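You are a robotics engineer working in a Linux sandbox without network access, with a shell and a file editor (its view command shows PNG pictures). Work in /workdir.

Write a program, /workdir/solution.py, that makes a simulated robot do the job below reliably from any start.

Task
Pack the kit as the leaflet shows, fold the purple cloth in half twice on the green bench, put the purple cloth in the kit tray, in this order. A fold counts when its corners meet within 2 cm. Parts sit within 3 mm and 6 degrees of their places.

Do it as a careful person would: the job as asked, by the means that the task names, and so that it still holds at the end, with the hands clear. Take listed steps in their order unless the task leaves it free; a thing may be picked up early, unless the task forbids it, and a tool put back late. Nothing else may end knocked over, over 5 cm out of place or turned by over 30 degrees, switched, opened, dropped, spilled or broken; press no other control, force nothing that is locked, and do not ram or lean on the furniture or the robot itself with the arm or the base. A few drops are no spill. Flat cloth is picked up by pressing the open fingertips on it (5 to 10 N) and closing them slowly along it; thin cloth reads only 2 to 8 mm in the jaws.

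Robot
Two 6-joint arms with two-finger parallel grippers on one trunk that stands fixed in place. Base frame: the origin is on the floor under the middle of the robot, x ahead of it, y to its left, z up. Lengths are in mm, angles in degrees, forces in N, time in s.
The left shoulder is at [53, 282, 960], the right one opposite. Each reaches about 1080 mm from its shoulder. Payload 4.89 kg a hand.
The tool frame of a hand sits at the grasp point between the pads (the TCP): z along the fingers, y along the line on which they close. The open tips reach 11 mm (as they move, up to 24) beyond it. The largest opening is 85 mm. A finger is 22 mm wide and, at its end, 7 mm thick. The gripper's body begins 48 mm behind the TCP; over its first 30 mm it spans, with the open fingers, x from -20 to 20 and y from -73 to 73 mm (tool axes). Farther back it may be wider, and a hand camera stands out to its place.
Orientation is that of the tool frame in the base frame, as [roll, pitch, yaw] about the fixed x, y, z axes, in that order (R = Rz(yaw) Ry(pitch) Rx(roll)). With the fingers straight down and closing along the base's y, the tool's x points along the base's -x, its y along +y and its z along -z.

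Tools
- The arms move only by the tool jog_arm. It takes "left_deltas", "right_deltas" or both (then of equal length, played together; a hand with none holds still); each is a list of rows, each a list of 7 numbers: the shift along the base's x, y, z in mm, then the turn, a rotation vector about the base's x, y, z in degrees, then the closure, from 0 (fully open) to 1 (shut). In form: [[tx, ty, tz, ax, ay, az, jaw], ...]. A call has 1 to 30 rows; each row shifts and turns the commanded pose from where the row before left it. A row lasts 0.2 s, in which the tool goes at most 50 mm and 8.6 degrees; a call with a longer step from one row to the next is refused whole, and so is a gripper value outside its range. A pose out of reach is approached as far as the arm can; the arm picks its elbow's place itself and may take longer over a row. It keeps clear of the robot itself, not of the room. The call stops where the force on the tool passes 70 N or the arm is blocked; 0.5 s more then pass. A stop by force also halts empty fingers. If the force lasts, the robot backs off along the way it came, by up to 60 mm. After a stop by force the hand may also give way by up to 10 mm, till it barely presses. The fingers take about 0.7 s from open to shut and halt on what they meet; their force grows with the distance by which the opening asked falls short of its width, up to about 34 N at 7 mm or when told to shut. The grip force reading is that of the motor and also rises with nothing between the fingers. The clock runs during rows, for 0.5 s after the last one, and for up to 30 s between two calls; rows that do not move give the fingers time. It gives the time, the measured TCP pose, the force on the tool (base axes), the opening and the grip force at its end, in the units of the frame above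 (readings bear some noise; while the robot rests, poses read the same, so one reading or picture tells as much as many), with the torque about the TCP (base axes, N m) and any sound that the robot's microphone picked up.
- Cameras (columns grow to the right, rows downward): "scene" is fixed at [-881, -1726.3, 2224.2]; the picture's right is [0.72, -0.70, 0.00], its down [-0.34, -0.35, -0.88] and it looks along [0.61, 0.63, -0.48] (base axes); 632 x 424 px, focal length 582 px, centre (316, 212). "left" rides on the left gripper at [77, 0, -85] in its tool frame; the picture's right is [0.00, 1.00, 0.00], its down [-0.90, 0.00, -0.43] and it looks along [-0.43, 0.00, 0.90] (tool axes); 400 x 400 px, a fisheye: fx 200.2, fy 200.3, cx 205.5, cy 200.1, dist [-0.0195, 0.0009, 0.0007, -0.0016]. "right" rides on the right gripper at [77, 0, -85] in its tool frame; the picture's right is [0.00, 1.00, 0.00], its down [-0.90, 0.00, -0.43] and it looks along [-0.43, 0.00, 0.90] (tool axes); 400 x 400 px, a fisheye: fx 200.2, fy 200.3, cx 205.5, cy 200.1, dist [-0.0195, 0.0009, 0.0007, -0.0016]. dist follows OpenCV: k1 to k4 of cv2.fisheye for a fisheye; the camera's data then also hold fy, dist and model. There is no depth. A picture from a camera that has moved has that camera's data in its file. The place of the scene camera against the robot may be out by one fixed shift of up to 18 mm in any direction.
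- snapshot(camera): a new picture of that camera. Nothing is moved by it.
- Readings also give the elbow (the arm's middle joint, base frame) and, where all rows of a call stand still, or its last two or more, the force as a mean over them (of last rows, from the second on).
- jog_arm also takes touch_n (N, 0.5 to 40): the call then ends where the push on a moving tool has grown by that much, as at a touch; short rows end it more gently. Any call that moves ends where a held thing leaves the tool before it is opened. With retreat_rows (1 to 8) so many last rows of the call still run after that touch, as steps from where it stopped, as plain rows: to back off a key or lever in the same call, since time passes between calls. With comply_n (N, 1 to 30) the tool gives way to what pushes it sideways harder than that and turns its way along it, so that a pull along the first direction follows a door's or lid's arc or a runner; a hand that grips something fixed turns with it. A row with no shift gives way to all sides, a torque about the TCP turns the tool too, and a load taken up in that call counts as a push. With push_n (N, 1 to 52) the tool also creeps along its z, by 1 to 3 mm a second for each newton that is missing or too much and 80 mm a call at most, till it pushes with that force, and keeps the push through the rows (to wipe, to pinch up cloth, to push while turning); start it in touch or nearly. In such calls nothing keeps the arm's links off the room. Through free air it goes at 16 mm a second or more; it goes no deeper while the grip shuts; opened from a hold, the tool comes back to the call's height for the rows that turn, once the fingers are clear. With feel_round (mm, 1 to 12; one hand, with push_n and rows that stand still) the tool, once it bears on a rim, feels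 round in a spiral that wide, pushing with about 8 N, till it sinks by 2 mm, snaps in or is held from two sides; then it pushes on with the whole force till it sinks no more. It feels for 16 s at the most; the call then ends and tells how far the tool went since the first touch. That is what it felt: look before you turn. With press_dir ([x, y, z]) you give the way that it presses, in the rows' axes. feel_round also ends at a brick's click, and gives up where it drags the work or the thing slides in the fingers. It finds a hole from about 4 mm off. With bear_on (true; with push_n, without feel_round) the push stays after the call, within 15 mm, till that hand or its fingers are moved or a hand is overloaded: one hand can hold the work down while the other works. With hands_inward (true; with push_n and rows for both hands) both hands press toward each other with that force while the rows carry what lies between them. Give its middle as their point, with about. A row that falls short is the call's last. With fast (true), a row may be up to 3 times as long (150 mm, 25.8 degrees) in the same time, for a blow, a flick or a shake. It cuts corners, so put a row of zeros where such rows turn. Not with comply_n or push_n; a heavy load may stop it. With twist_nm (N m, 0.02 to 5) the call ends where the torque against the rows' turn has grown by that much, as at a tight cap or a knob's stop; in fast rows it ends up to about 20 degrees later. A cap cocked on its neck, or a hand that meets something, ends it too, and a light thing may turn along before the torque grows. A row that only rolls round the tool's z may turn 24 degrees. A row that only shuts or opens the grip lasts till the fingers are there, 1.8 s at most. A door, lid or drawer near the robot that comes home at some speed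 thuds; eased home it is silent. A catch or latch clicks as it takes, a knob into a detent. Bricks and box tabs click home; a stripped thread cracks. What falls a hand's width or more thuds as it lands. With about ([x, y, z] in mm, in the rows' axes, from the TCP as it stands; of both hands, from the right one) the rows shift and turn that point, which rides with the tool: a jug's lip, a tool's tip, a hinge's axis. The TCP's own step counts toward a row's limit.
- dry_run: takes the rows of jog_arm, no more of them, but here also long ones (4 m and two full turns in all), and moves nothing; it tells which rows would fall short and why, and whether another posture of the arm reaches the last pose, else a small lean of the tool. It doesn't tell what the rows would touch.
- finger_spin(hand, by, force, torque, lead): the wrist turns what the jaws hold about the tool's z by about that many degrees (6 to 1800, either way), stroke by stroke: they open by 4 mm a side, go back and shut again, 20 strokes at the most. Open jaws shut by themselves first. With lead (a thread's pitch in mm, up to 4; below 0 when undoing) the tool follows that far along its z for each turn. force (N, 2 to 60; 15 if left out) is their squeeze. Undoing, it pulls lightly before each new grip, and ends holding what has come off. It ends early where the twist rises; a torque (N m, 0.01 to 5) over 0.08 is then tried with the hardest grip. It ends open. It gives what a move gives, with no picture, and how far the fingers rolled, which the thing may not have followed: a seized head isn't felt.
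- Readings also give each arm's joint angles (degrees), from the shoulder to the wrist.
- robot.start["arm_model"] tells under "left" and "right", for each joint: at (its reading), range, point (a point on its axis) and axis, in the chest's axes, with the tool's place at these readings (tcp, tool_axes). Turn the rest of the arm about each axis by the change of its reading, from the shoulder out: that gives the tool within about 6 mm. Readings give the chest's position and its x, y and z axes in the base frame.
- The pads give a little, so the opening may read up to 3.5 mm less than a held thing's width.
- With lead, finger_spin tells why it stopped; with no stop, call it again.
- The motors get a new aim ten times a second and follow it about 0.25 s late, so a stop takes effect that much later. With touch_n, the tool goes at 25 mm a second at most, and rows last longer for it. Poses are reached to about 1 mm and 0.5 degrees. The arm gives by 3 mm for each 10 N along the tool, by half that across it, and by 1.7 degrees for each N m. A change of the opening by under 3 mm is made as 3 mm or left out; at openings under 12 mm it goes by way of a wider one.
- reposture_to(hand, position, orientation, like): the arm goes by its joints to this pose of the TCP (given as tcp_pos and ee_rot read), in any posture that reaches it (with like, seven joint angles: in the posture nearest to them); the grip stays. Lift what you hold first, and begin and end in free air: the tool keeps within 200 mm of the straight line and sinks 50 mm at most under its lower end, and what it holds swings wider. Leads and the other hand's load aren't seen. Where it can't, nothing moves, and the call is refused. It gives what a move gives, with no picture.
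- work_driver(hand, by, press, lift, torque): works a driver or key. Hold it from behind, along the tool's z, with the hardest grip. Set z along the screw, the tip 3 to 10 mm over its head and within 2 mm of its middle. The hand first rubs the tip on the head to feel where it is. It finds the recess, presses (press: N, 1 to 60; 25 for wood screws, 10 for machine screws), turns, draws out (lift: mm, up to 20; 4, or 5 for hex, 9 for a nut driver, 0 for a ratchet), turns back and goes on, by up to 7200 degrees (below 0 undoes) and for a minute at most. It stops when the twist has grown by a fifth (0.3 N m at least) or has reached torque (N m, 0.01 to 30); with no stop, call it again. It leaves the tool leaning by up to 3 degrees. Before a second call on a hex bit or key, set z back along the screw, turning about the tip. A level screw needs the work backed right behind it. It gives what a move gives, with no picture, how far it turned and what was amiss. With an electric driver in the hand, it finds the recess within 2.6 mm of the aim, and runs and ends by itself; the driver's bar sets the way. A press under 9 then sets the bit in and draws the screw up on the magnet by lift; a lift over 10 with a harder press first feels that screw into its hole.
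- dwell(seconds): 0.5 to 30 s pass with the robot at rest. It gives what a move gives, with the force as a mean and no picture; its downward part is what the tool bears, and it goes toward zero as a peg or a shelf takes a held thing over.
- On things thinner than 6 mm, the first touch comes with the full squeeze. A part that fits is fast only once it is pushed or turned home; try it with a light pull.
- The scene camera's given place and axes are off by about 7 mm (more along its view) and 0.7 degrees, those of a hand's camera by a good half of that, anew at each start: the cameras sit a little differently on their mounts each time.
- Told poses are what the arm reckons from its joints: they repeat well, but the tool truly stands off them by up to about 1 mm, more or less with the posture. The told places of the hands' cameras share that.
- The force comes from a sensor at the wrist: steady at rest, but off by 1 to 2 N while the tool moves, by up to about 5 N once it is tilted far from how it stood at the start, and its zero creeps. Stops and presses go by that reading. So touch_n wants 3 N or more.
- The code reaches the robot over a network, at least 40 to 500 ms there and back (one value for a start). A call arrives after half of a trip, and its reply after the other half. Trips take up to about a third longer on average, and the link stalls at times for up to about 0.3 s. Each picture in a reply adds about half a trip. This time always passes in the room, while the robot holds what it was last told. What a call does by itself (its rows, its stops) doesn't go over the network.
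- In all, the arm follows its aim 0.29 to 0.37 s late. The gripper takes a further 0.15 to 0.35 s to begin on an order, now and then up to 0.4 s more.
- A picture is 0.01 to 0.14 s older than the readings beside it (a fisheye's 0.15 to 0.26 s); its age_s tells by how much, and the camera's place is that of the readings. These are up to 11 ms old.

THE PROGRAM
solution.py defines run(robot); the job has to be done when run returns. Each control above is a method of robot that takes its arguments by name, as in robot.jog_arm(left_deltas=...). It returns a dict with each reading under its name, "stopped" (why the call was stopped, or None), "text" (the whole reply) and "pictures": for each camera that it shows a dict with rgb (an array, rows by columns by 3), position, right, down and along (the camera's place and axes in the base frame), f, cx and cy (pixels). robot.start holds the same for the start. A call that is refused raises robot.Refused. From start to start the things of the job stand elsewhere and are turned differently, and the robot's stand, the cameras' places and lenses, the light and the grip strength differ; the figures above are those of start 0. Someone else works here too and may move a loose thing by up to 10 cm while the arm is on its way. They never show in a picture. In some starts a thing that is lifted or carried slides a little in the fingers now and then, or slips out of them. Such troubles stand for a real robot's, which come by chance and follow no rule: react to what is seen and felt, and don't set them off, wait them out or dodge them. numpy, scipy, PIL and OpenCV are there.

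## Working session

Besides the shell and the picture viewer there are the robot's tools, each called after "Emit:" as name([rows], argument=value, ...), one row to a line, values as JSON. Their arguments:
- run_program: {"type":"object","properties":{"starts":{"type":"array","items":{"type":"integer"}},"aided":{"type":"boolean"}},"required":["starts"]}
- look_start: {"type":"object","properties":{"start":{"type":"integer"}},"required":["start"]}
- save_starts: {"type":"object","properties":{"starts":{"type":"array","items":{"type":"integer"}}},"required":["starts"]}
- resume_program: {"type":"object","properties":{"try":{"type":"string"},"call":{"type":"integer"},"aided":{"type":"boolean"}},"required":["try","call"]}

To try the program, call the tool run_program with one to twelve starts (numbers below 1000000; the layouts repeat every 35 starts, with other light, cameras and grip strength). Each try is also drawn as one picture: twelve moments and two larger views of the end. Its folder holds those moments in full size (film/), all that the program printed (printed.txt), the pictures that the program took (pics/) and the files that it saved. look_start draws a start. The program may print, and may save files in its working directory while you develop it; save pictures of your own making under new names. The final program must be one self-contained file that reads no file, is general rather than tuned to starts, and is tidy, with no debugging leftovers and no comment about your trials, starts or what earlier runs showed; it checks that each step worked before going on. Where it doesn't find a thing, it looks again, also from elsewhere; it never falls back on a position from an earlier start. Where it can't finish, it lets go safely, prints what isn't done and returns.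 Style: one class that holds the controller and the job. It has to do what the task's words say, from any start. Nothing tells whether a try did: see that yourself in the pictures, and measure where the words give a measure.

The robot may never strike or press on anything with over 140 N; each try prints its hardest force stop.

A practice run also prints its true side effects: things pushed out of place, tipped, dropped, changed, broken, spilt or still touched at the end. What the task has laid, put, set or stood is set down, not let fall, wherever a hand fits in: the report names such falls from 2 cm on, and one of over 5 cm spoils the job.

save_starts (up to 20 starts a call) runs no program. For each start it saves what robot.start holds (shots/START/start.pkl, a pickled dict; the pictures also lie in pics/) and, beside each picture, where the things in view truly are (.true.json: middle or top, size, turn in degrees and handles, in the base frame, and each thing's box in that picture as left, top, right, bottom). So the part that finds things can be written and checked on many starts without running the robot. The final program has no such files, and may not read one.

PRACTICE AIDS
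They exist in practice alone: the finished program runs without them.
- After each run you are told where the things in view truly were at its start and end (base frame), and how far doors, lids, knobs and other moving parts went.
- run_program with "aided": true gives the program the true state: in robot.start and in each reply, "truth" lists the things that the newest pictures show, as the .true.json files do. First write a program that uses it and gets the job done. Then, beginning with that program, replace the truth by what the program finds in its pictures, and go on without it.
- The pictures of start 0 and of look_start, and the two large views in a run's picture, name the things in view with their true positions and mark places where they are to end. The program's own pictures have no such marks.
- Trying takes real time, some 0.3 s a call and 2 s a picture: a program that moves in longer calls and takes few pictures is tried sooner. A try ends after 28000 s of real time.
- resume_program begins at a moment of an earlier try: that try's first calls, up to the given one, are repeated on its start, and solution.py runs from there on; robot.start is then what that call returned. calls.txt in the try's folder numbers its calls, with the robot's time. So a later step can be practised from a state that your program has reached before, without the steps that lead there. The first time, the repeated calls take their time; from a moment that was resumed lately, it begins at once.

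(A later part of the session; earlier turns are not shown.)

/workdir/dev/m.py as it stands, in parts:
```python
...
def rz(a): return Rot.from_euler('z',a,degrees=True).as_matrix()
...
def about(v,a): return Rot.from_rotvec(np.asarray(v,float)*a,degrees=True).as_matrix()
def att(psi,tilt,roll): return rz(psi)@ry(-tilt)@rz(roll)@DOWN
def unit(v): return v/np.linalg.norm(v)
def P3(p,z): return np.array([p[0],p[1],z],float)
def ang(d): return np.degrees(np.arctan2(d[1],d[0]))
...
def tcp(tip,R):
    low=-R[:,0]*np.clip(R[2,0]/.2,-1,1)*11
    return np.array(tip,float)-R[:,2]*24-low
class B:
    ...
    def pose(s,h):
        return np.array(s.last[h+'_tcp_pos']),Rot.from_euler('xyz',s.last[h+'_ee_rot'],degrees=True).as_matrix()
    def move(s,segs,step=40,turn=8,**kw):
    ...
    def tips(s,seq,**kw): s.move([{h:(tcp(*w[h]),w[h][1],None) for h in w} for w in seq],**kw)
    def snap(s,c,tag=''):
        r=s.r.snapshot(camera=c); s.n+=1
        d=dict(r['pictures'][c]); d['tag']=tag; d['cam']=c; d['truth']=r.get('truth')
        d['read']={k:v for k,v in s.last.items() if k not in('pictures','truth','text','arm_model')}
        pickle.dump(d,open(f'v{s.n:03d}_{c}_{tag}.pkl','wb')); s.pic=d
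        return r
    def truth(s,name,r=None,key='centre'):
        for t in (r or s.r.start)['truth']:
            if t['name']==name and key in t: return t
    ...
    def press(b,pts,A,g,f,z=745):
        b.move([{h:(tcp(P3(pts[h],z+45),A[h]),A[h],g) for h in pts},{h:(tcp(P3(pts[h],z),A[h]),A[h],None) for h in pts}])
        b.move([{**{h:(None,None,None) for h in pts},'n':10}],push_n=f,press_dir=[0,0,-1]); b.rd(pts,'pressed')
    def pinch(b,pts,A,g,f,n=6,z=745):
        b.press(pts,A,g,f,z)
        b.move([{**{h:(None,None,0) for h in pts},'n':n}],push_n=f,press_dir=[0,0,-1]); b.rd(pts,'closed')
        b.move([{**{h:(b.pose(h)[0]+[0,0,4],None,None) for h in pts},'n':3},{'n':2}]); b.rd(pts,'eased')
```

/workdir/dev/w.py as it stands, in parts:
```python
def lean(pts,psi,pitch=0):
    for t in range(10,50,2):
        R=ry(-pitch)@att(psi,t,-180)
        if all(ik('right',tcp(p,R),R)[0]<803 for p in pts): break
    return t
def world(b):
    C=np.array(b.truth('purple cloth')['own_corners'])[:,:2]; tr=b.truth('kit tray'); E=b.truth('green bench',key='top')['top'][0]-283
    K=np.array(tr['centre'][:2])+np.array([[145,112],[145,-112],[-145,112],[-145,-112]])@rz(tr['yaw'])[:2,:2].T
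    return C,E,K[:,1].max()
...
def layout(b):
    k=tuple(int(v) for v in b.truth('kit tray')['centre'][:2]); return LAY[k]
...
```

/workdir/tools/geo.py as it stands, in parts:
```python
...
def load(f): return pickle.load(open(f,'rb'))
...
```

```bash
cd /workdir; cat dev/m.py dev/w.py dev/c13.py dev/c12.py
```

```text
import numpy as np, pickle, time
from scipy.spatial.transform import Rotation as Rot
DOWN=np.diag([-1.,1.,-1.]); CAM=np.array([77.,0,-85.]); H=('left','right')
def rz(a): return Rot.from_euler('z',a,degrees=True).as_matrix()
def ry(a): return Rot.from_euler('y',a,degrees=True).as_matrix()
def about(v,a): return Rot.from_rotvec(np.asarray(v,float)*a,degrees=True).as_matrix()
def att(psi,tilt,roll): return rz(psi)@ry(-tilt)@rz(roll)@DOWN
def unit(v): return v/np.linalg.norm(v)
def P3(p,z): return np.array([p[0],p[1],z],float)
def ang(d): return np.degrees(np.arctan2(d[1],d[0]))
def ik(h,p,R):
    sg=1 if h=='left' else -1
    z=R[:,2]; W=np.array(p,float)-241.8*z-np.array([60,420*sg,960])
    az=np.arctan2(W[1],W[0])+sg*np.arcsin(133.7/np.hypot(W[0],W[1]))
    e=np.array([np.cos(az),np.sin(az),0]); n=np.array([-e[1],e[0],0])
    a=np.cross(z,n); a/=np.linalg.norm(a)
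    W1=W-100*a
    return np.hypot(W1@e,W1[2]),-np.degrees(np.arctan2(R[:,1]@a,-R[:,0]@a))*sg,np.degrees(az)
def tcp(tip,R):
    low=-R[:,0]*np.clip(R[2,0]/.2,-1,1)*11
    return np.array(tip,float)-R[:,2]*24-low
class B:
    def __init__(s,robot):
        s.r=robot; s.last=robot.start; s.n=0
        s.jaw={h:(0. if robot.start[h+'_finger_gap']>80 else 1. if robot.start[h+'_grip_force']>10 else 1-robot.start[h+'_finger_gap']/85) for h in H}
    def pose(s,h):
        return np.array(s.last[h+'_tcp_pos']),Rot.from_euler('xyz',s.last[h+'_ee_rot'],degrees=True).as_matrix()
    def move(s,segs,step=40,turn=8,**kw):
        hs=[h for h in H if any(h in g for g in segs)]; st={h:[*s.pose(h),s.jaw[h]] for h in hs}; rows={h:[] for h in hs}
        for seg in segs:
            n=seg.get('n',1); goal={}
            for h in hs:
                p0,R0,j0=st[h]; p,R,g=seg.get(h,(None,None,None))
                p=p0 if p is None else np.array(p,float); R=R0 if R is None else R; j=j0 if g is None else 1-g/85
                w=Rot.from_matrix(R@R0.T).as_rotvec(degrees=True)
                n=int(max(n,np.ceil(np.linalg.norm(p-p0)/step),np.ceil(np.linalg.norm(w)/turn))); goal[h]=(p,R,j,w)
            for h in hs:
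                p0,R0,j0=st[h]; p,R,j,w=goal[h]
                rows[h]+=[[*map(float,(p-p0)/n),*map(float,w/n),float(j0+(j-j0)*(k+1)/n)] for k in range(n)]; st[h]=[p,R,j]
        for i in range(0,len(rows[hs[0]]),30):
            s.last=s.r.jog_arm(**{h+'_deltas':rows[h][i:i+30] for h in hs},**kw)
            o=[k for k in s.last if 'reach' in k]
            if o: print('REACH',o)
            if s.last['stopped']: print('STOP',s.last['stopped'][:90])
            if s.last['stopped'] or o: break
        for h in hs: s.jaw[h]=st[h][2]
    def tips(s,seq,**kw): s.move([{h:(tcp(*w[h]),w[h][1],None) for h in w} for w in seq],**kw)
    def snap(s,c,tag=''):
        r=s.r.snapshot(camera=c); s.n+=1
        d=dict(r['pictures'][c]); d['tag']=tag; d['cam']=c; d['truth']=r.get('truth')
        d['read']={k:v for k,v in s.last.items() if k not in('pictures','truth','text','arm_model')}
        pickle.dump(d,open(f'v{s.n:03d}_{c}_{tag}.pkl','wb')); s.pic=d
        return r
    def truth(s,name,r=None,key='centre'):
        for t in (r or s.r.start)['truth']:
            if t['name']==name and key in t: return t
    def cloth(s,c,tag):
        t=s.truth('purple cloth',s.snap(c,tag))
        if t is None: print('no cloth'); return
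        C=np.array(t['own_corners']); print('  ',tag,C.astype(int).tolist(),'top',t['top_z'],'open',t['lies_open']); return C
    def rd(b,hs,tag):
        if tag in ('pressed','closed','eased','lift') and (tag!='pressed' or min(b.last[h+'_contact_force'][2] for h in hs)>5): return
        print(f"   {tag} t{b.last['time']:.0f}",*[f"|z {b.last[h+'_tcp_pos'][2]:.1f} g {b.last[h+'_finger_gap']} gf {b.last[h+'_grip_force']:.0f} Fz {b.last[h+'_contact_force'][2]}" for h in hs])
    def press(b,pts,A,g,f,z=745):
        b.move([{h:(tcp(P3(pts[h],z+45),A[h]),A[h],g) for h in pts},{h:(tcp(P3(pts[h],z),A[h]),A[h],None) for h in pts}])
        b.move([{**{h:(None,None,None) for h in pts},'n':10}],push_n=f,press_dir=[0,0,-1]); b.rd(pts,'pressed')
    def pinch(b,pts,A,g,f,n=6,z=745):
        b.press(pts,A,g,f,z)
        b.move([{**{h:(None,None,0) for h in pts},'n':n}],push_n=f,press_dir=[0,0,-1]); b.rd(pts,'closed')
        b.move([{**{h:(b.pose(h)[0]+[0,0,4],None,None) for h in pts},'n':3},{'n':2}]); b.rd(pts,'eased')
def lean(pts,psi,pitch=0):
    for t in range(10,50,2):
        R=ry(-pitch)@att(psi,t,-180)
        if all(ik('right',tcp(p,R),R)[0]<803 for p in pts): break
    return t
def world(b):
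    C=np.array(b.truth('purple cloth')['own_corners'])[:,:2]; tr=b.truth('kit tray'); E=b.truth('green bench',key='top')['top'][0]-283
    K=np.array(tr['centre'][:2])+np.array([[145,112],[145,-112],[-145,112],[-145,-112]])@rz(tr['yaw'])[:2,:2].T
    return C,E,K[:,1].max()
def drag(b,oh):
    h='left'; C,E,wall=world(b)
    c=C.mean(0); yaw=ang(C[0]+C[3]-C[1]-C[2])-90; c2=np.array([E+132-oh,wall+145])
    p=c+rz(yaw)[:2,:2]@[-60,0]; q=c2+[-60,0]
    b.press({h:p},{h:att(yaw,0,0)},80,7,z=737)
    b.move([{h:(P3(q,b.pose(h)[0][2]),att(0,0,0),None)}],step=12,turn=3,push_n=7,press_dir=[0,0,-1])
    b.move([{h:(P3(q,800),None,None)},{h:(P3(c2+[20,0],900),None,85)}])
    return b.cloth(h,'drag')
def layout(b):
    k=tuple(int(v) for v in b.truth('kit tray')['centre'][:2]); return LAY[k]
LAY={(782, 114): 0, (843, 102): 1, (779, 111): 2, (780, 107): 3, (783, 128): 4, (769, 120): 5, (830, 59): 6, (823, 48): 7, (781, 61): 8, (763, 101): 9, (791, 38): 10, (838, 61): 11, (835, 112): 12, (783, 112): 13, (772, 44): 14, (786, 93): 15, (771, 57): 16, (786, 123): 17, (831, 72): 18, (794, 153): 19, (825, 70): 20, (772, 56): 21, (789, 42): 22, (814, 53): 23, (782, 113): 24, (821, 39): 25, (792, 72): 26, (783, 138): 27, (817, 42): 28, (770, 111): 29, (789, 61): 30, (815, 64): 31, (780, 91): 32, (829, 66): 33, (780, 122): 34}
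def flip(b,sw,g=40,a=16,s=18,short=42,zend=747,op=30):
    C,E,wall=world(b)
    NL,NR,FR,FL=C; d=unit(NL-NR); psi=ang(d)
    pts={'left':NL+a*unit(FL-NL)-s*d,'right':NR+a*unit(FR-NR)+s*d}; W=np.linalg.norm(pts['left']-pts['right'])
    y={'right':wall+18+s}; y['left']=y['right']+W
    t=lean([P3(pts['right'],740)],psi); t2=max(t,lean([[E+190,y['right'],740]],90))
    A={'left':att(psi-180,8,0),'right':att(psi,t,-180)}; A1={'left':att(-90,8,0),'right':att(90,t,-180)}
    b.move([{'right':([620,-150,1000],att(0,0,-60),None),'left':([700,480,920],att(-45,0,0),None)},{'right':([620,50,960],att(60,t,-160),None)},{h:(tcp(P3(pts[h],880),A[h]),A[h],None) for h in H}])
    b.pinch(pts,A,g,8)
    b.tips([{h:(P3(pts[h]-[10,0],765),A[h]) for h in H},{h:([E-50,y[h],800],A1[h]) for h in H}],step=15)
    C=b.cloth('right','d')[:,:2]; far={'left':C[3]+[0,-s],'right':C[2]+[0,s]}; seq=[]
    R=(264-short)/2-7
    for u in np.linspace(.3,1,8):
        seq.append({h:([far[h][0]-short-R-R*np.cos(np.pi*u),y[h]+(far[h][1]-y[h])*u,zend+.8*R*np.sin(np.pi*u)],A1[h] if h=='left' else att(90,t+(t2-t)*min(1,u*1.3),-180)) for h in H})
    b.tips(seq,step=15); b.cloth('left','laid')
    b.move([{**{h:(None,None,op) for h in H},'n':3}])
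    b.move([{h:(b.pose(h)[0]+np.array(w)*[1,1 if h=='left' else -1,1],None,None) for h in H} for w in sw],step=10)
    b.move([{'left':([E+110,(y['left']+y['right'])/2,890],att(0,0,0),85),'right':([600,-50,950],att(60,20,-180),None)}])
    return b.cloth('left','f1')
def mid1(b,g=32,s=20,dx=(0,0),pitch=45):
    _,E,wall=world(b); C=drag(b,-4)[:,:2]; d=unit(C[0]+C[3]-C[1]-C[2]); psi=ang(d); n=np.array([d[1],-d[0]])
    pts={'left':(C[0]+C[3])/2-d*(s+2)+n*dx[0],'right':(C[1]+C[2])/2+d*(s-2)+n*dx[1]}
    t=lean([P3(pts['right'],740)],psi)
    A={'left':att(psi-180,8,0),'right':att(psi,t,-180)}
    b.move([{'right':([620,-150,1000],att(0,0,-60),None),'left':([700,480,920],att(-45,0,0),None)},{'right':([620,50,960],att(60,t,-160),None)},{h:(tcp(P3(pts[h],800),A[h]),A[h],None) for h in H}])
    b.pinch(pts,A,g,8)
    def w(dx,z,l): return {h:(P3(pts[h]+n*(30+dx),z),about(P3(d,0),-l)@A[h]) for h in H}
    b.tips([w(-30,760,0)],step=15); D=b.cloth('left','bite')[:,:2]; print('     moved',((D-C)@n).round())
    b.tips([w(-20,800,8),w(0,885,20)],step=15); b.cloth('left','hang')
    b.tips([w(0,858,20),w(-50,836,30),w(-115,772,pitch),w(-135,750,pitch)],step=15); b.cloth('left','laid')
    b.move([{**{h:(None,None,16) for h in H},'n':2}])
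    b.move([{h:(b.pose(h)[0]+P3(-n*25,6),None,None) for h in H},{h:(b.pose(h)[0]+P3(-n*40,60),None,None) for h in H}],step=15)
    b.move([{'left':(P3([E+110,C[:,1].mean()],890),att(0,0,0),85),'right':([600,-50,950],att(60,20,-180),None)}])
    return b.cloth('left','f1')
def fold2(b,C,side,g=40,bias=0,inn=50,pitch=35):
    h='left'; C=C[:,:2]; d=unit(C[0]+C[3]-C[1]-C[2]); n=np.array([d[1],-d[0]]); A=att(ang(n),0,0)
    p=C.mean(0)+n*inn*side+d*bias
    b.pinch({h:p},{h:A},g,9,z=746); b.tips([{h:(P3(p,760),A)}],step=15); b.rd([h],'up'); D=b.cloth(h,'bite2')[:,:2]; print('     moved',((D-C)@d).round(),'dist',((D-p)@d).round())
    p=p+n*25
    b.tips([{h:(P3(p,885),A)}],step=15); b.cloth(h,'hang2')
    b.tips([{h:(P3(p+d*x,z),about(P3(n,0),-l)@A)} for x,z,l in ((-10,885,0),(-20,852,5),(35,832,15),(105,772,pitch),(125,752,pitch))],step=15)
    b.move([{h:(None,None,20),'n':2}]); q=b.pose(h)[0]
    b.move([{h:(q+P3(d*25,8),None,None)},{h:(q+P3(d*35,50),None,None)}],step=15)
    b.move([{h:(P3(p+d*70+n*50,880),A,85)}]); return b.cloth(h,'f2')
def run(robot):
    b=B(robot); k=layout(b)
    if k in (15,10,14):
        sw={15:[[50,0,0],[60,0,40]],10:[[45,12,3],[55,15,40]],14:[[50,0,6],[60,0,40]]}[k]
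        C=flip(b,sw); fold2(b,C,-1)
    else:
        C=mid1(b,**{16:dict(),21:dict(dx=(4,4),s=14),22:dict(dx=(-4,-4),s=14)}[k]); fold2(b,C,-1,bias=-4)
def run(robot):
    b=B(robot); h='left'; C=b.cloth(h,'s')[:,:2]; k=C[2]; A=att(0,0,0); d=np.array([0,1.]); n=np.array([1.,0])
    t=b.truth('kit tray'); c=np.array([727.,99]); yaw=-6
    p=k-n*58+d*92
    b.pinch({h:p},{h:A},44,9,z=748); b.rd([h],'got'); b.cloth(h,'got')
    b.tips([{h:(P3(p-d*25,800),A)},{h:(P3(p-d*70,905),A)}],step=12); b.rd([h],'up'); b.cloth(h,'hang3')
    A=att(yaw,0,0); d=A[:2,1]; n=np.array([d[1],-d[0]]); p=c-d*70
    b.tips([{h:(P3(p+d*x,z),A)} for x,z in ((20,905),(-10,870),(0,850),(50,830),(100,780),(115,757))],step=12); b.cloth(h,'laid3')
    b.move([{h:(None,None,30),'n':3}]); q=b.pose(h)[0]
    b.move([{h:(q+P3(d*15,10),None,None)},{h:(q+P3(d*20,50),None,None)}],step=15)
    b.move([{h:(P3(c+n*30,880),None,85)}]); return b.cloth(h,'f3')
```

```bash
cd /workdir; ls runs | tr '\n' ' '; echo; for r in runs/014* runs/021* runs/022*; do echo "== $r"; cat $r/printed.txt | cut -c1-200 | head -40; done
```

```text
003_start31 004_start0 005_start2 006_start15 007_start15 008_start15 008_start16 008_start21 009_start16 009_start21 010_start15 010_start16 010_start21 011_start15 011_start16 011_start21 012_start15 013_start15 014_start15 015_start12 015_start15 015_start24 016_start15 017_start12 017_start15 017_start24 018_start12 018_start15 018_start24 019_start12 019_start15 019_start16 019_start21 019_start22 019_start24 020_start15 021_start10 021_start14 021_start15 021_start16 021_start21 021_start22 022_start15 023_start1 023_start19 023_start25 023_start3 023_start31 023_start33 023_start6 023_start9 024_start19 024_start25 024_start3 024_start31 
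== runs/014_start15
   cloth [[775, 525, 750], [762, 272, 755], [769, 271, 741], [760, 529, 741]] top 757.0 open 0.51
   pressed t42 |z 763.2 g 44.8 gf 0 Fz 8.7  
   closed t50 |z 766.0 g 4.9 gf 6 Fz 9.0  
   eased t53 |z 766.4 g 3.8 gf 3 Fz 3.5  
   cloth [[791, 466, 752], [762, 325, 754], [770, 324, 741], [779, 473, 741]] top 816.0 open 0.34
   cloth [[766, 432, 781], [757, 377, 781], [764, 400, 774], [767, 401, 769]] top 902.0 open 0.1
   up t58 |z 909.4 g 2.4 gf 31 Fz 0.7  
   cloth [[793, 443, 746], [766, 421, 757], [771, 420, 744], [765, 419, 743]] top 770.0 open 0.25
   cloth [[793, 443, 746], [766, 420, 756], [771, 420, 744], [765, 419, 742]] top 763.0 open 0.26
== runs/021_start10
   d [[539, 466, 799], [531, 219, 792], [747, 202, 741], [743, 461, 741]] top 809.0 open 0.85
   laid [[698, 461, 746], [693, 217, 743], [742, 201, 741], [725, 460, 741]] top 762.0 open 0.48
   f1 [[740, 457, 754], [766, 212, 753], [742, 200, 741], [725, 460, 741]] top 755.0 open 0.52
   up t47 |z 783.4 g 1.7 gf 30 Fz -0.5
   bite2 [[745, 440, 753], [769, 229, 752], [747, 213, 741], [729, 445, 741]] top 777.0 open 0.46
     moved [-17.  17.  13. -15.] dist [ 107. -105. -119.  114.]
   hang2 [[762, 360, 771], [767, 308, 774], [707, 227, 741], [664, 424, 741]] top 897.0 open 0.19
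   f2 [[783, 357, 742], [780, 346, 749], [700, 256, 747], [647, 429, 741]] top 786.0 open 0.31
== runs/021_start14
   d [[540, 481, 799], [539, 226, 795], [741, 212, 741], [745, 473, 741]] top 810.0 open 0.83
   laid [[702, 470, 746], [699, 215, 742], [731, 211, 741], [725, 470, 741]] top 766.0 open 0.47
   f1 [[748, 463, 752], [719, 219, 765], [732, 208, 741], [725, 468, 741]] top 765.0 open 0.52
   up t46 |z 783.2 g 2.9 gf 25 Fz -1.3
   bite2 [[753, 436, 751], [748, 234, 756], [728, 225, 741], [734, 441, 741]] top 795.0 open 0.43
     moved [-27.  16.  17. -27.] dist [  97. -105. -115.  102.]
   hang2 [[783, 365, 801], [745, 291, 777], [738, 323, 759], [763, 339, 784]] top 907.0 open 0.11
   f2 [[801, 389, 741], [780, 353, 746], [746, 339, 741], [762, 366, 741]] top 767.0 open 0.31
== runs/021_start15
   d [[541, 527, 799], [536, 276, 791], [740, 253, 741], [746, 512, 741]] top 810.0 open 0.85
   laid [[703, 512, 746], [686, 264, 744], [725, 251, 741], [734, 509, 741]] top 761.0 open 0.5
   f1 [[750, 504, 752], [717, 265, 767], [725, 250, 741], [735, 509, 741]] top 767.0 open 0.52
   up t48 |z 783.4 g 2.4 gf 31 Fz 0.9
   bite2 [[758, 476, 752], [720, 285, 767], [729, 268, 741], [742, 483, 741]] top 791.0 open 0.44
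     moved [-27.  20.  18. -25.] dist [  96.  -98. -114.  102.]
   hang2 [[761, 424, 800], [739, 342, 783], [750, 376, 760], [767, 393, 785]] top 906.0 open 0.11
   f2 [[746, 438, 741], [762, 397, 769], [754, 383, 741], [764, 406, 748]] top 769.0 open 0.28
== runs/021_start16
   drag [[598, 487, 741], [598, 227, 740], [861, 221, 741], [861, 477, 741]] top 745.0 open 1.0
   bite [[627, 492, 741], [617, 231, 741], [841, 219, 741], [845, 476, 741]] top 774.0 open 0.87
     moved [ 29.  19. -20. -16.]
   hang [[744, 494, 782], [748, 236, 766], [746, 220, 786], [763, 472, 777]] top 896.0 open 0.14
   laid [[713, 499, 741], [742, 240, 743], [727, 216, 741], [735, 473, 741]] top 760.0 open 0.51
   f1 [[712, 498, 741], [742, 239, 742], [727, 214, 741], [733, 472, 741]] top 762.0 open 0.56
   up t54 |z 783.4 g 2.0 gf 41 Fz -0.6
   bite2 [[725, 477, 741], [753, 263, 744], [743, 238, 741], [741, 449, 741]] top 795.0 open 0.47
     moved [-22.  23.  23. -23.] dist [ 125.  -90. -114.   97.]
   hang2 [[779, 357, 770], [787, 347, 808], [786, 340, 796], [768, 359, 790]] top 914.0 open 0.13
   f2 [[782, 367, 741], [789, 400, 742], [790, 385, 741], [771, 394, 741]] top 779.0 open 0.28
== runs/021_start21
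   drag [[595, 486, 741], [598, 226, 741], [862, 224, 741], [859, 483, 741]] top 744.0 open 1.0
   bite [[616, 487, 741], [620, 226, 741], [836, 220, 741], [838, 481, 741]] top 771.0 open 0.86
     moved [ 21.  22. -26. -21.]
   hang [[750, 489, 765], [739, 233, 766], [770, 218, 788], [769, 476, 773]] top 895.0 open 0.13
   laid [[743, 489, 741], [747, 228, 741], [733, 220, 741], [737, 480, 742]] top 759.0 open 0.52
   f1 [[744, 490, 741], [743, 229, 741], [731, 222, 741], [738, 481, 742]] top 760.0 open 0.53
   up t56 |z 782.7 g 9.0 gf 25 Fz -0.5
   bite2 [[746, 473, 741], [749, 248, 741], [741, 245, 741], [740, 459, 742]] top 781.0 open 0.44
     moved [-17.  19.  23. -22.] dist [ 122. -103. -106.  108.]
   hang2 [[691, 451, 741], [738, 255, 741], [774, 359, 781], [741, 371, 771]] top 902.0 open 0.19
   f2 [[675, 459, 741], [706, 282, 741], [782, 378, 741], [756, 389, 747]] top 785.0 open 0.3
== runs/021_start22
   drag [[597, 468, 741], [597, 208, 741], [860, 202, 741], [861, 461, 741]] top 745.0 open 1.0
   bite [[622, 473, 741], [610, 213, 741], [839, 198, 741], [845, 458, 741]] top 770.0 open 0.89
     moved [ 25.  13. -21. -16.]
   hang [[748, 472, 776], [754, 214, 767], [755, 193, 780], [759, 450, 758]] top 894.0 open 0.1
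   laid [[724, 474, 741], [737, 214, 742], [729, 194, 741], [746, 453, 741]] top 759.0 open 0.57
   f1 [[726, 472, 741], [737, 211, 742], [730, 192, 741], [747, 451, 741]] top 753.0 open 0.57
   up t68 |z 783.8 g 2.0 gf 27 Fz -0.4
   bite2 [[730, 454, 741], [760, 243, 742], [760, 227, 741], [751, 428, 741]] top 798.0 open 0.49
     moved [-18.  32.  35. -23.] dist [ 126.  -84. -100.  101.]
   hang2 [[772, 352, 769], [774, 350, 800], [779, 348, 790], [772, 359, 793]] top 916.0 open 0.14
   f2 [[778, 346, 741], [794, 372, 741], [802, 365, 741], [781, 372, 741]] top 772.0 open 0.3
== runs/022_start15
   s [[750, 504, 752], [717, 265, 767], [725, 250, 741], [735, 509, 741]] top 767.0 open 0.52
   iron t41 |z 765.7 g 0.0 gf 25 Fz 13.4
   iron0 [[758, 503, 747], [717, 265, 767], [726, 251, 741], [734, 509, 741]] top 767.0 open 0.52
   iron t54 |z 765.6 g 0.0 gf 25 Fz 11.8
   iron1 [[758, 503, 747], [738, 257, 751], [726, 251, 741], [734, 509, 741]] top 755.0 open 0.53
   s [[758, 503, 747], [738, 257, 751], [726, 251, 741], [734, 509, 741]] top 755.0 open 0.53
   z745 t60 |z 769.6 g 0.0 gf 25 Fz 1.2
   slid [[758, 503, 747], [738, 257, 751], [726, 251, 741], [734, 509, 741]] top 755.0 open 0.53
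   z743.5 t66 |z 767.9 g 0.0 gf 26 Fz 1.2
   slid [[758, 503, 747], [738, 257, 751], [726, 251, 741], [734, 509, 741]] top 755.0 open 0.53
   z742 t72 |z 766.2 g 0.0 gf 25 Fz 1.0
   slid [[761, 503, 747], [741, 256, 751], [728, 250, 741], [737, 510, 741]] top 755.0 open 0.52
```

```bash
cd /workdir; cat tools/vw2.py tools/vw3.py tools/geo.py tools/off.py; ls runs/021_start21 runs/021_start21/*/ | head -60; python - <<'E'
import json,glob
f=sorted(glob.glob('shots/0/pics/*.true.json'))[0]
for t in json.load(open(f)):
    if 'cloth' in t['name']: print(t)
E
```

```text
import sys,glob; sys.path[:0]=['/workdir/tools']
from geo import *; from mont import mont
# vw2.py RUNPREFIX scale tags...
ims=[];labs=[];n=0
for d in sorted(glob.glob(f'/workdir/runs/{sys.argv[1]}*')):
    row=[]
    for tag in sys.argv[3:]:
        fs=sorted(glob.glob(f'{d}/v*_{tag}.pkl'))
        ims.append(load(fs[-1])['rgb'][20:330] if fs else np.zeros((310,400,3),np.uint8)); labs.append(d.split('/')[-1]+' '+tag)
mont(ims,'/workdir/tmp/a.png',len(sys.argv[3:]),float(sys.argv[2]),labels=labs)
import sys,glob; sys.path[:0]=['/workdir/tools']
from geo import *; from mont import mont
# rectified views around the true cloth: vw3.py RUNPREFIX scale tags...
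ims=[];labs=[]
ds=sorted(glob.glob(f'/workdir/runs/{sys.argv[1]}*'))
for tag in sys.argv[3:]:
    for d in ds:
        fs=sorted(glob.glob(f'{d}/v*_{tag}.pkl'))
        if not fs: ims.append(np.zeros((10,10,3),np.uint8)); labs.append('-'); continue
        p=load(fs[-1]); t=[t for t in p['truth'] if t['name']=='purple cloth'][0]; s=float(sys.argv[2]); c=t['centre']
        im=np.ascontiguousarray(rect(p,c,744,-90,300,200,s))
        for k,q in enumerate(t['own_corners']):
            cv2.circle(im,(int((150-(q[1]-c[1]))*s),int((100-(q[0]-c[0]))*s)),3,[(255,0,0),(255,255,0),(0,255,0),(0,255,255)][k],-1)
        ims.append(im); labs.append(d.split('/')[-1]+' '+tag)
mont(ims,'/workdir/tmp/a.png',min(len(ds),6) if len(ds)>1 else min(4,len(ims)),1,labels=labs)
import numpy as np, cv2, pickle, json, glob
def project(p,P):
    R=np.array([p['right'],p['down'],p['along']]); q=(np.asarray(P,float)-p['position'])@R.T
    if 'dist' in p:
        r=np.hypot(q[...,0],q[...,1])+1e-9; th=np.arctan2(r,q[...,2]); k=p['dist']; t2=th*th
        td=th*(1+t2*(k[0]+t2*(k[1]+t2*(k[2]+t2*k[3]))))
        return np.stack([p['cx']+p['f']*td*q[...,0]/r,p['cy']+p['fy']*td*q[...,1]/r],-1)
    return np.stack([p['cx']+p['f']*q[...,0]/q[...,2],p['cy']+p['f']*q[...,1]/q[...,2]],-1)
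def rect(p,c,z,yaw,w,h,s):
    a=np.radians(yaw); ex=np.array([np.cos(a),np.sin(a),0]); ey=np.array([-np.sin(a),np.cos(a),0])
    u=(np.arange(int(w*s))+.5)/s-w/2; v=h/2-(np.arange(int(h*s))+.5)/s
    P=np.array([c[0],c[1],z])+u[None,:,None]*ex+v[:,None,None]*ey
    uv=project(p,P).astype(np.float32)
    return cv2.remap(p['rgb'],uv[...,0],uv[...,1],cv2.INTER_CUBIC)
def load(f): return pickle.load(open(f,'rb'))
def truth(s):
    T={}
    for c in ('scene','left','right'):
        for t in json.load(open(f'/workdir/shots/{s%35}/pics/000_{c}.true.json'))['things']:
            T[t['name']+('^' if 'top' in t else '')]=t
    return T
import sys,glob,time; sys.path[:0]=['/workdir/tools']
from geo import *; from mont import mont
src=open('/workdir/src/p0_head.py').read()+''.join(open(f).read() for f in sorted(glob.glob('/workdir/src/p[1-8]*.py')))
exec(compile(src,'src','exec'))
def mk():
    import types; return KitPacker(types.SimpleNamespace(start={}))
def pics(run,pat='*'): return [load(f) for f in sorted(glob.glob(f'/workdir/runs/{run}/v*_{pat}.pkl'))]
runs/021_start21:
calls.txt
film
film.png
pics
printed.txt
solution.py
v001_left_drag.pkl
v002_left_bite.pkl
v003_left_hang.pkl
v004_left_laid.pkl
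v005_left_f1.pkl
v006_left_bite2.pkl
v007_left_hang2.pkl
v008_left_f2.pkl

runs/021_start21/film/:
00_0s.png
01_5s.png
02_15s.png
03_24s.png
04_31s.png
05_38s.png
06_38s.png
07_44s.png
08_53s.png
09_59s.png
10_65s.png
11_70s.png

runs/021_start21/pics/:
000_left.json
000_left.png
000_right.json
000_right.png
000_scene.json
000_scene.png
006_left.json
006_left.png
015_left.json
015_left.png
018_left.json
018_left.png
020_left.json
020_left.png
026_left.json
026_left.png
033_left.json
033_left.png
036_left.json
036_left.png
042_left.json
042_left.pngTraceback (most recent call last):
  File "<stdin>", line 4, in <module>
TypeError: string indices must be integers, not 'str'
```

```bash
cd /workdir; python tools/vw2.py 021_start2 1.0 drag bite hang f1 bite2; python - <<'E'
import json,glob
f=sorted(glob.glob('shots/0/pics/*.true.json'))[0]
for t in json.load(open(f))['things']:
    if 'cloth' in t['name']: print(t)
E
```

```text
{'name': 'purple cloth', 'centre': [805.0, 388.0, 741.0], 'corners': [[910.0, 244.0, 741.0], [950.0, 498.0, 741.0], [689.0, 545.0, 741.0], [650.0, 287.0, 741.0]], 'top_z': 744.0, 'own_corners': [[689.0, 545.0, 741.0], [650.0, 287.0, 741.0], [910.0, 244.0, 741.0], [950.0, 498.0, 741.0]], 'lies_open': 1.0, 'box': [200, 156, 327, 268]}
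```

View /workdir/tmp/a.png

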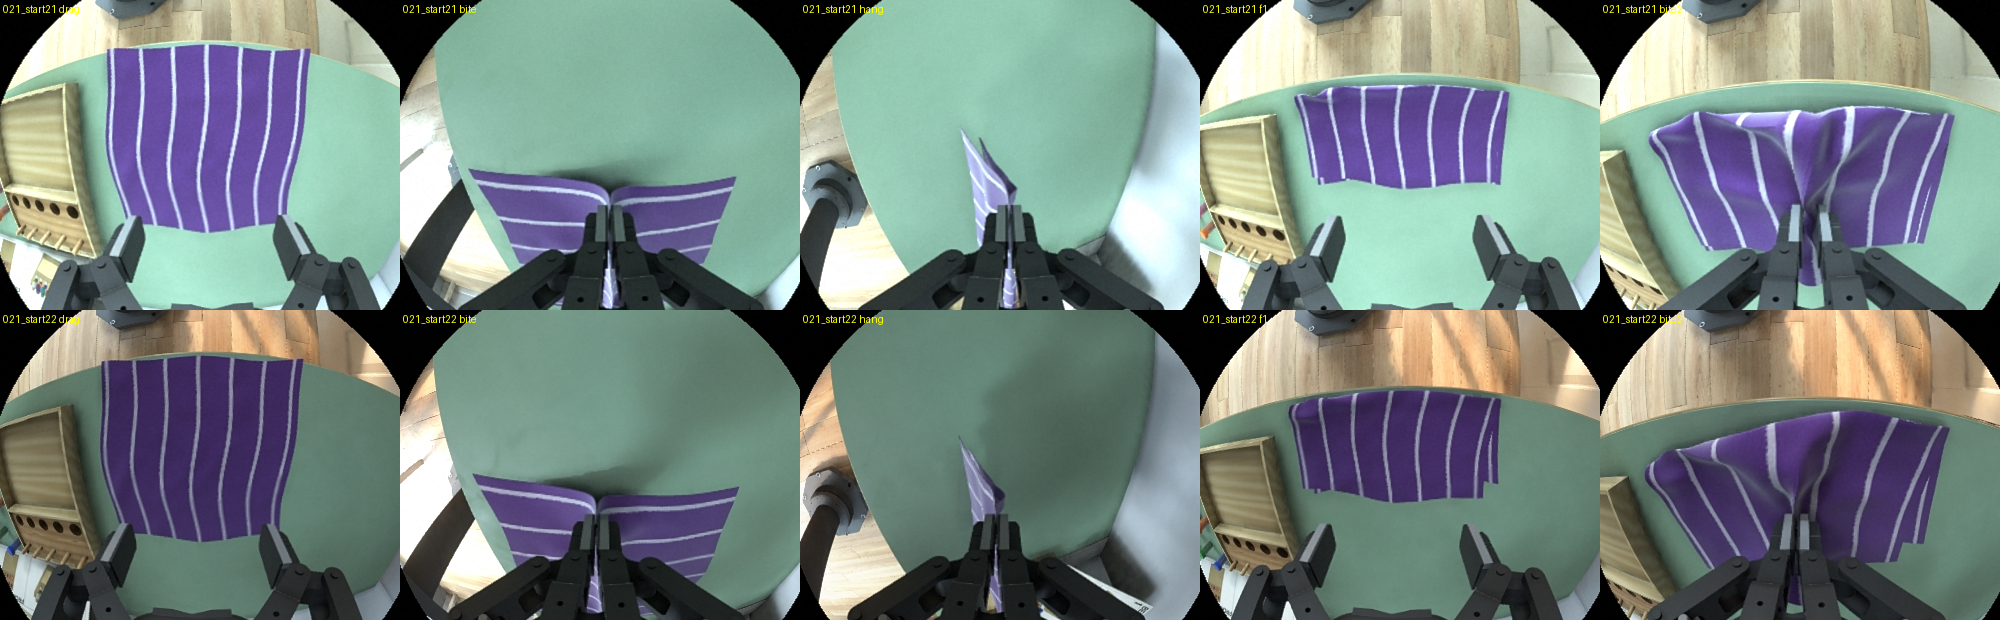

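```bash
cd /workdir; cp solution.py tmp/sol_kit_dev.py; cat > dev/q.py <<'E'
def corners(b,c,tag):
    t=b.truth('purple cloth',b.snap(c,tag)); b.t=t
    return None if t is None else np.array(t['own_corners'])
def I(v): return np.round(v).astype(int).tolist()
def drag(b,oh):
    h='left'; C,E,wall=world(b)
    c=C.mean(0); yaw=ang(C[0]+C[3]-C[1]-C[2])-90; c2=np.array([E+132-oh,wall+145])
    p=c+rz(yaw)[:2,:2]@[-60,0]; q=c2+[-60,0]
    b.press({h:p},{h:att(yaw,0,0)},80,7,z=737)
    b.move([{h:(P3(q,b.pose(h)[0][2]),att(0,0,0),None)}],step=12,turn=3,push_n=7,press_dir=[0,0,-1])
    b.move([{h:(P3(q,800),None,None)},{h:(P3(c2+[20,0],900),None,85)}])
    return corners(b,h,'drag')
def grab1(b,g=32,s=14,dx=(4,4)):
    _,E,wall=world(b); C=drag(b,-4)[:,:2]; d=unit(C[0]+C[3]-C[1]-C[2]); psi=ang(d); n=np.array([d[1],-d[0]])
    pts={'left':(C[0]+C[3])/2-d*(s+2)+n*dx[0],'right':(C[1]+C[2])/2+d*(s-2)+n*dx[1]}
    t=lean([P3(pts['right']+n*30,740)],psi)
    A={'left':att(psi-180,8,0),'right':att(psi,t,-180)}
    b.move([{'right':([620,-150,1000],att(0,0,-60),None),'left':([700,480,920],att(-45,0,0),None)},{'right':([620,50,960],att(60,t,-160),None)},{h:(tcp(P3(pts[h],800),A[h]),A[h],None) for h in H}])
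    b.pinch(pts,A,g,8)
    def w(x,z,l,y=0): return {h:(P3(pts[h]+n*(30+x)+d*y,z),about(P3(d,0),-l)@A[h]) for h in H}
    b.tips([w(-30,760,0)],step=15); D=corners(b,'left','bite')[:,:2]
    e=[(D[i]-pts[h])@n for i,h in enumerate(('left','right','right','left'))]
    print('lean',t,'bite',I([-e[0]-e[3],-e[1]-e[2]]),I(e),[b.last[h+'_finger_gap'] for h in H])
    return w,n,d
def pr1(b,tag):
    C=corners(b,'left',tag); print('  ',tag,I(C[0]-C[3]),I(C[1]-C[2]),*([I(C[:,2])] if 'hang' in tag else []))
    return C
E
cat > dev/c15.py <<'E'
def run(robot):
    b=B(robot); k=layout(b)
    w,n,d=grab1(b,dx={16:(9,9),21:(4,4),22:(-9,-9),10:(9,9),14:(26,26),15:(14,14)}[k])
    b.tips([w(-20,800,8),w(0,885,20)],step=15); pr1(b,'hang')
    T=[[(0,858),(-50,836)],[(0,838)],[(0,826)],[(0,858),(-12,848),(-12,834)],[(0,858),(-15,848),(-5,834)],[(0,858),(-15,848),(5,834)],[(0,862)],[(0,862),(-15,832)],[(0,858),(-50,836)]]
    for i,t in enumerate(T):
        x,z=t[-1]
        b.tips([w(*p,20) for p in t],step=6)
        b.tips([w(x-(z-790),790,35),w(x-(z-755),755,45)],step=12); pr1(b,f'lay{i}')
        if i<len(T)-1:
            b.tips([w(-40,830,30),w(0,885,20)],step=20); b.r.dwell(seconds=.7)
E
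cat dev/m.py dev/w.py dev/q.py dev/c15.py > solution.py
```

```text
(no output)
```

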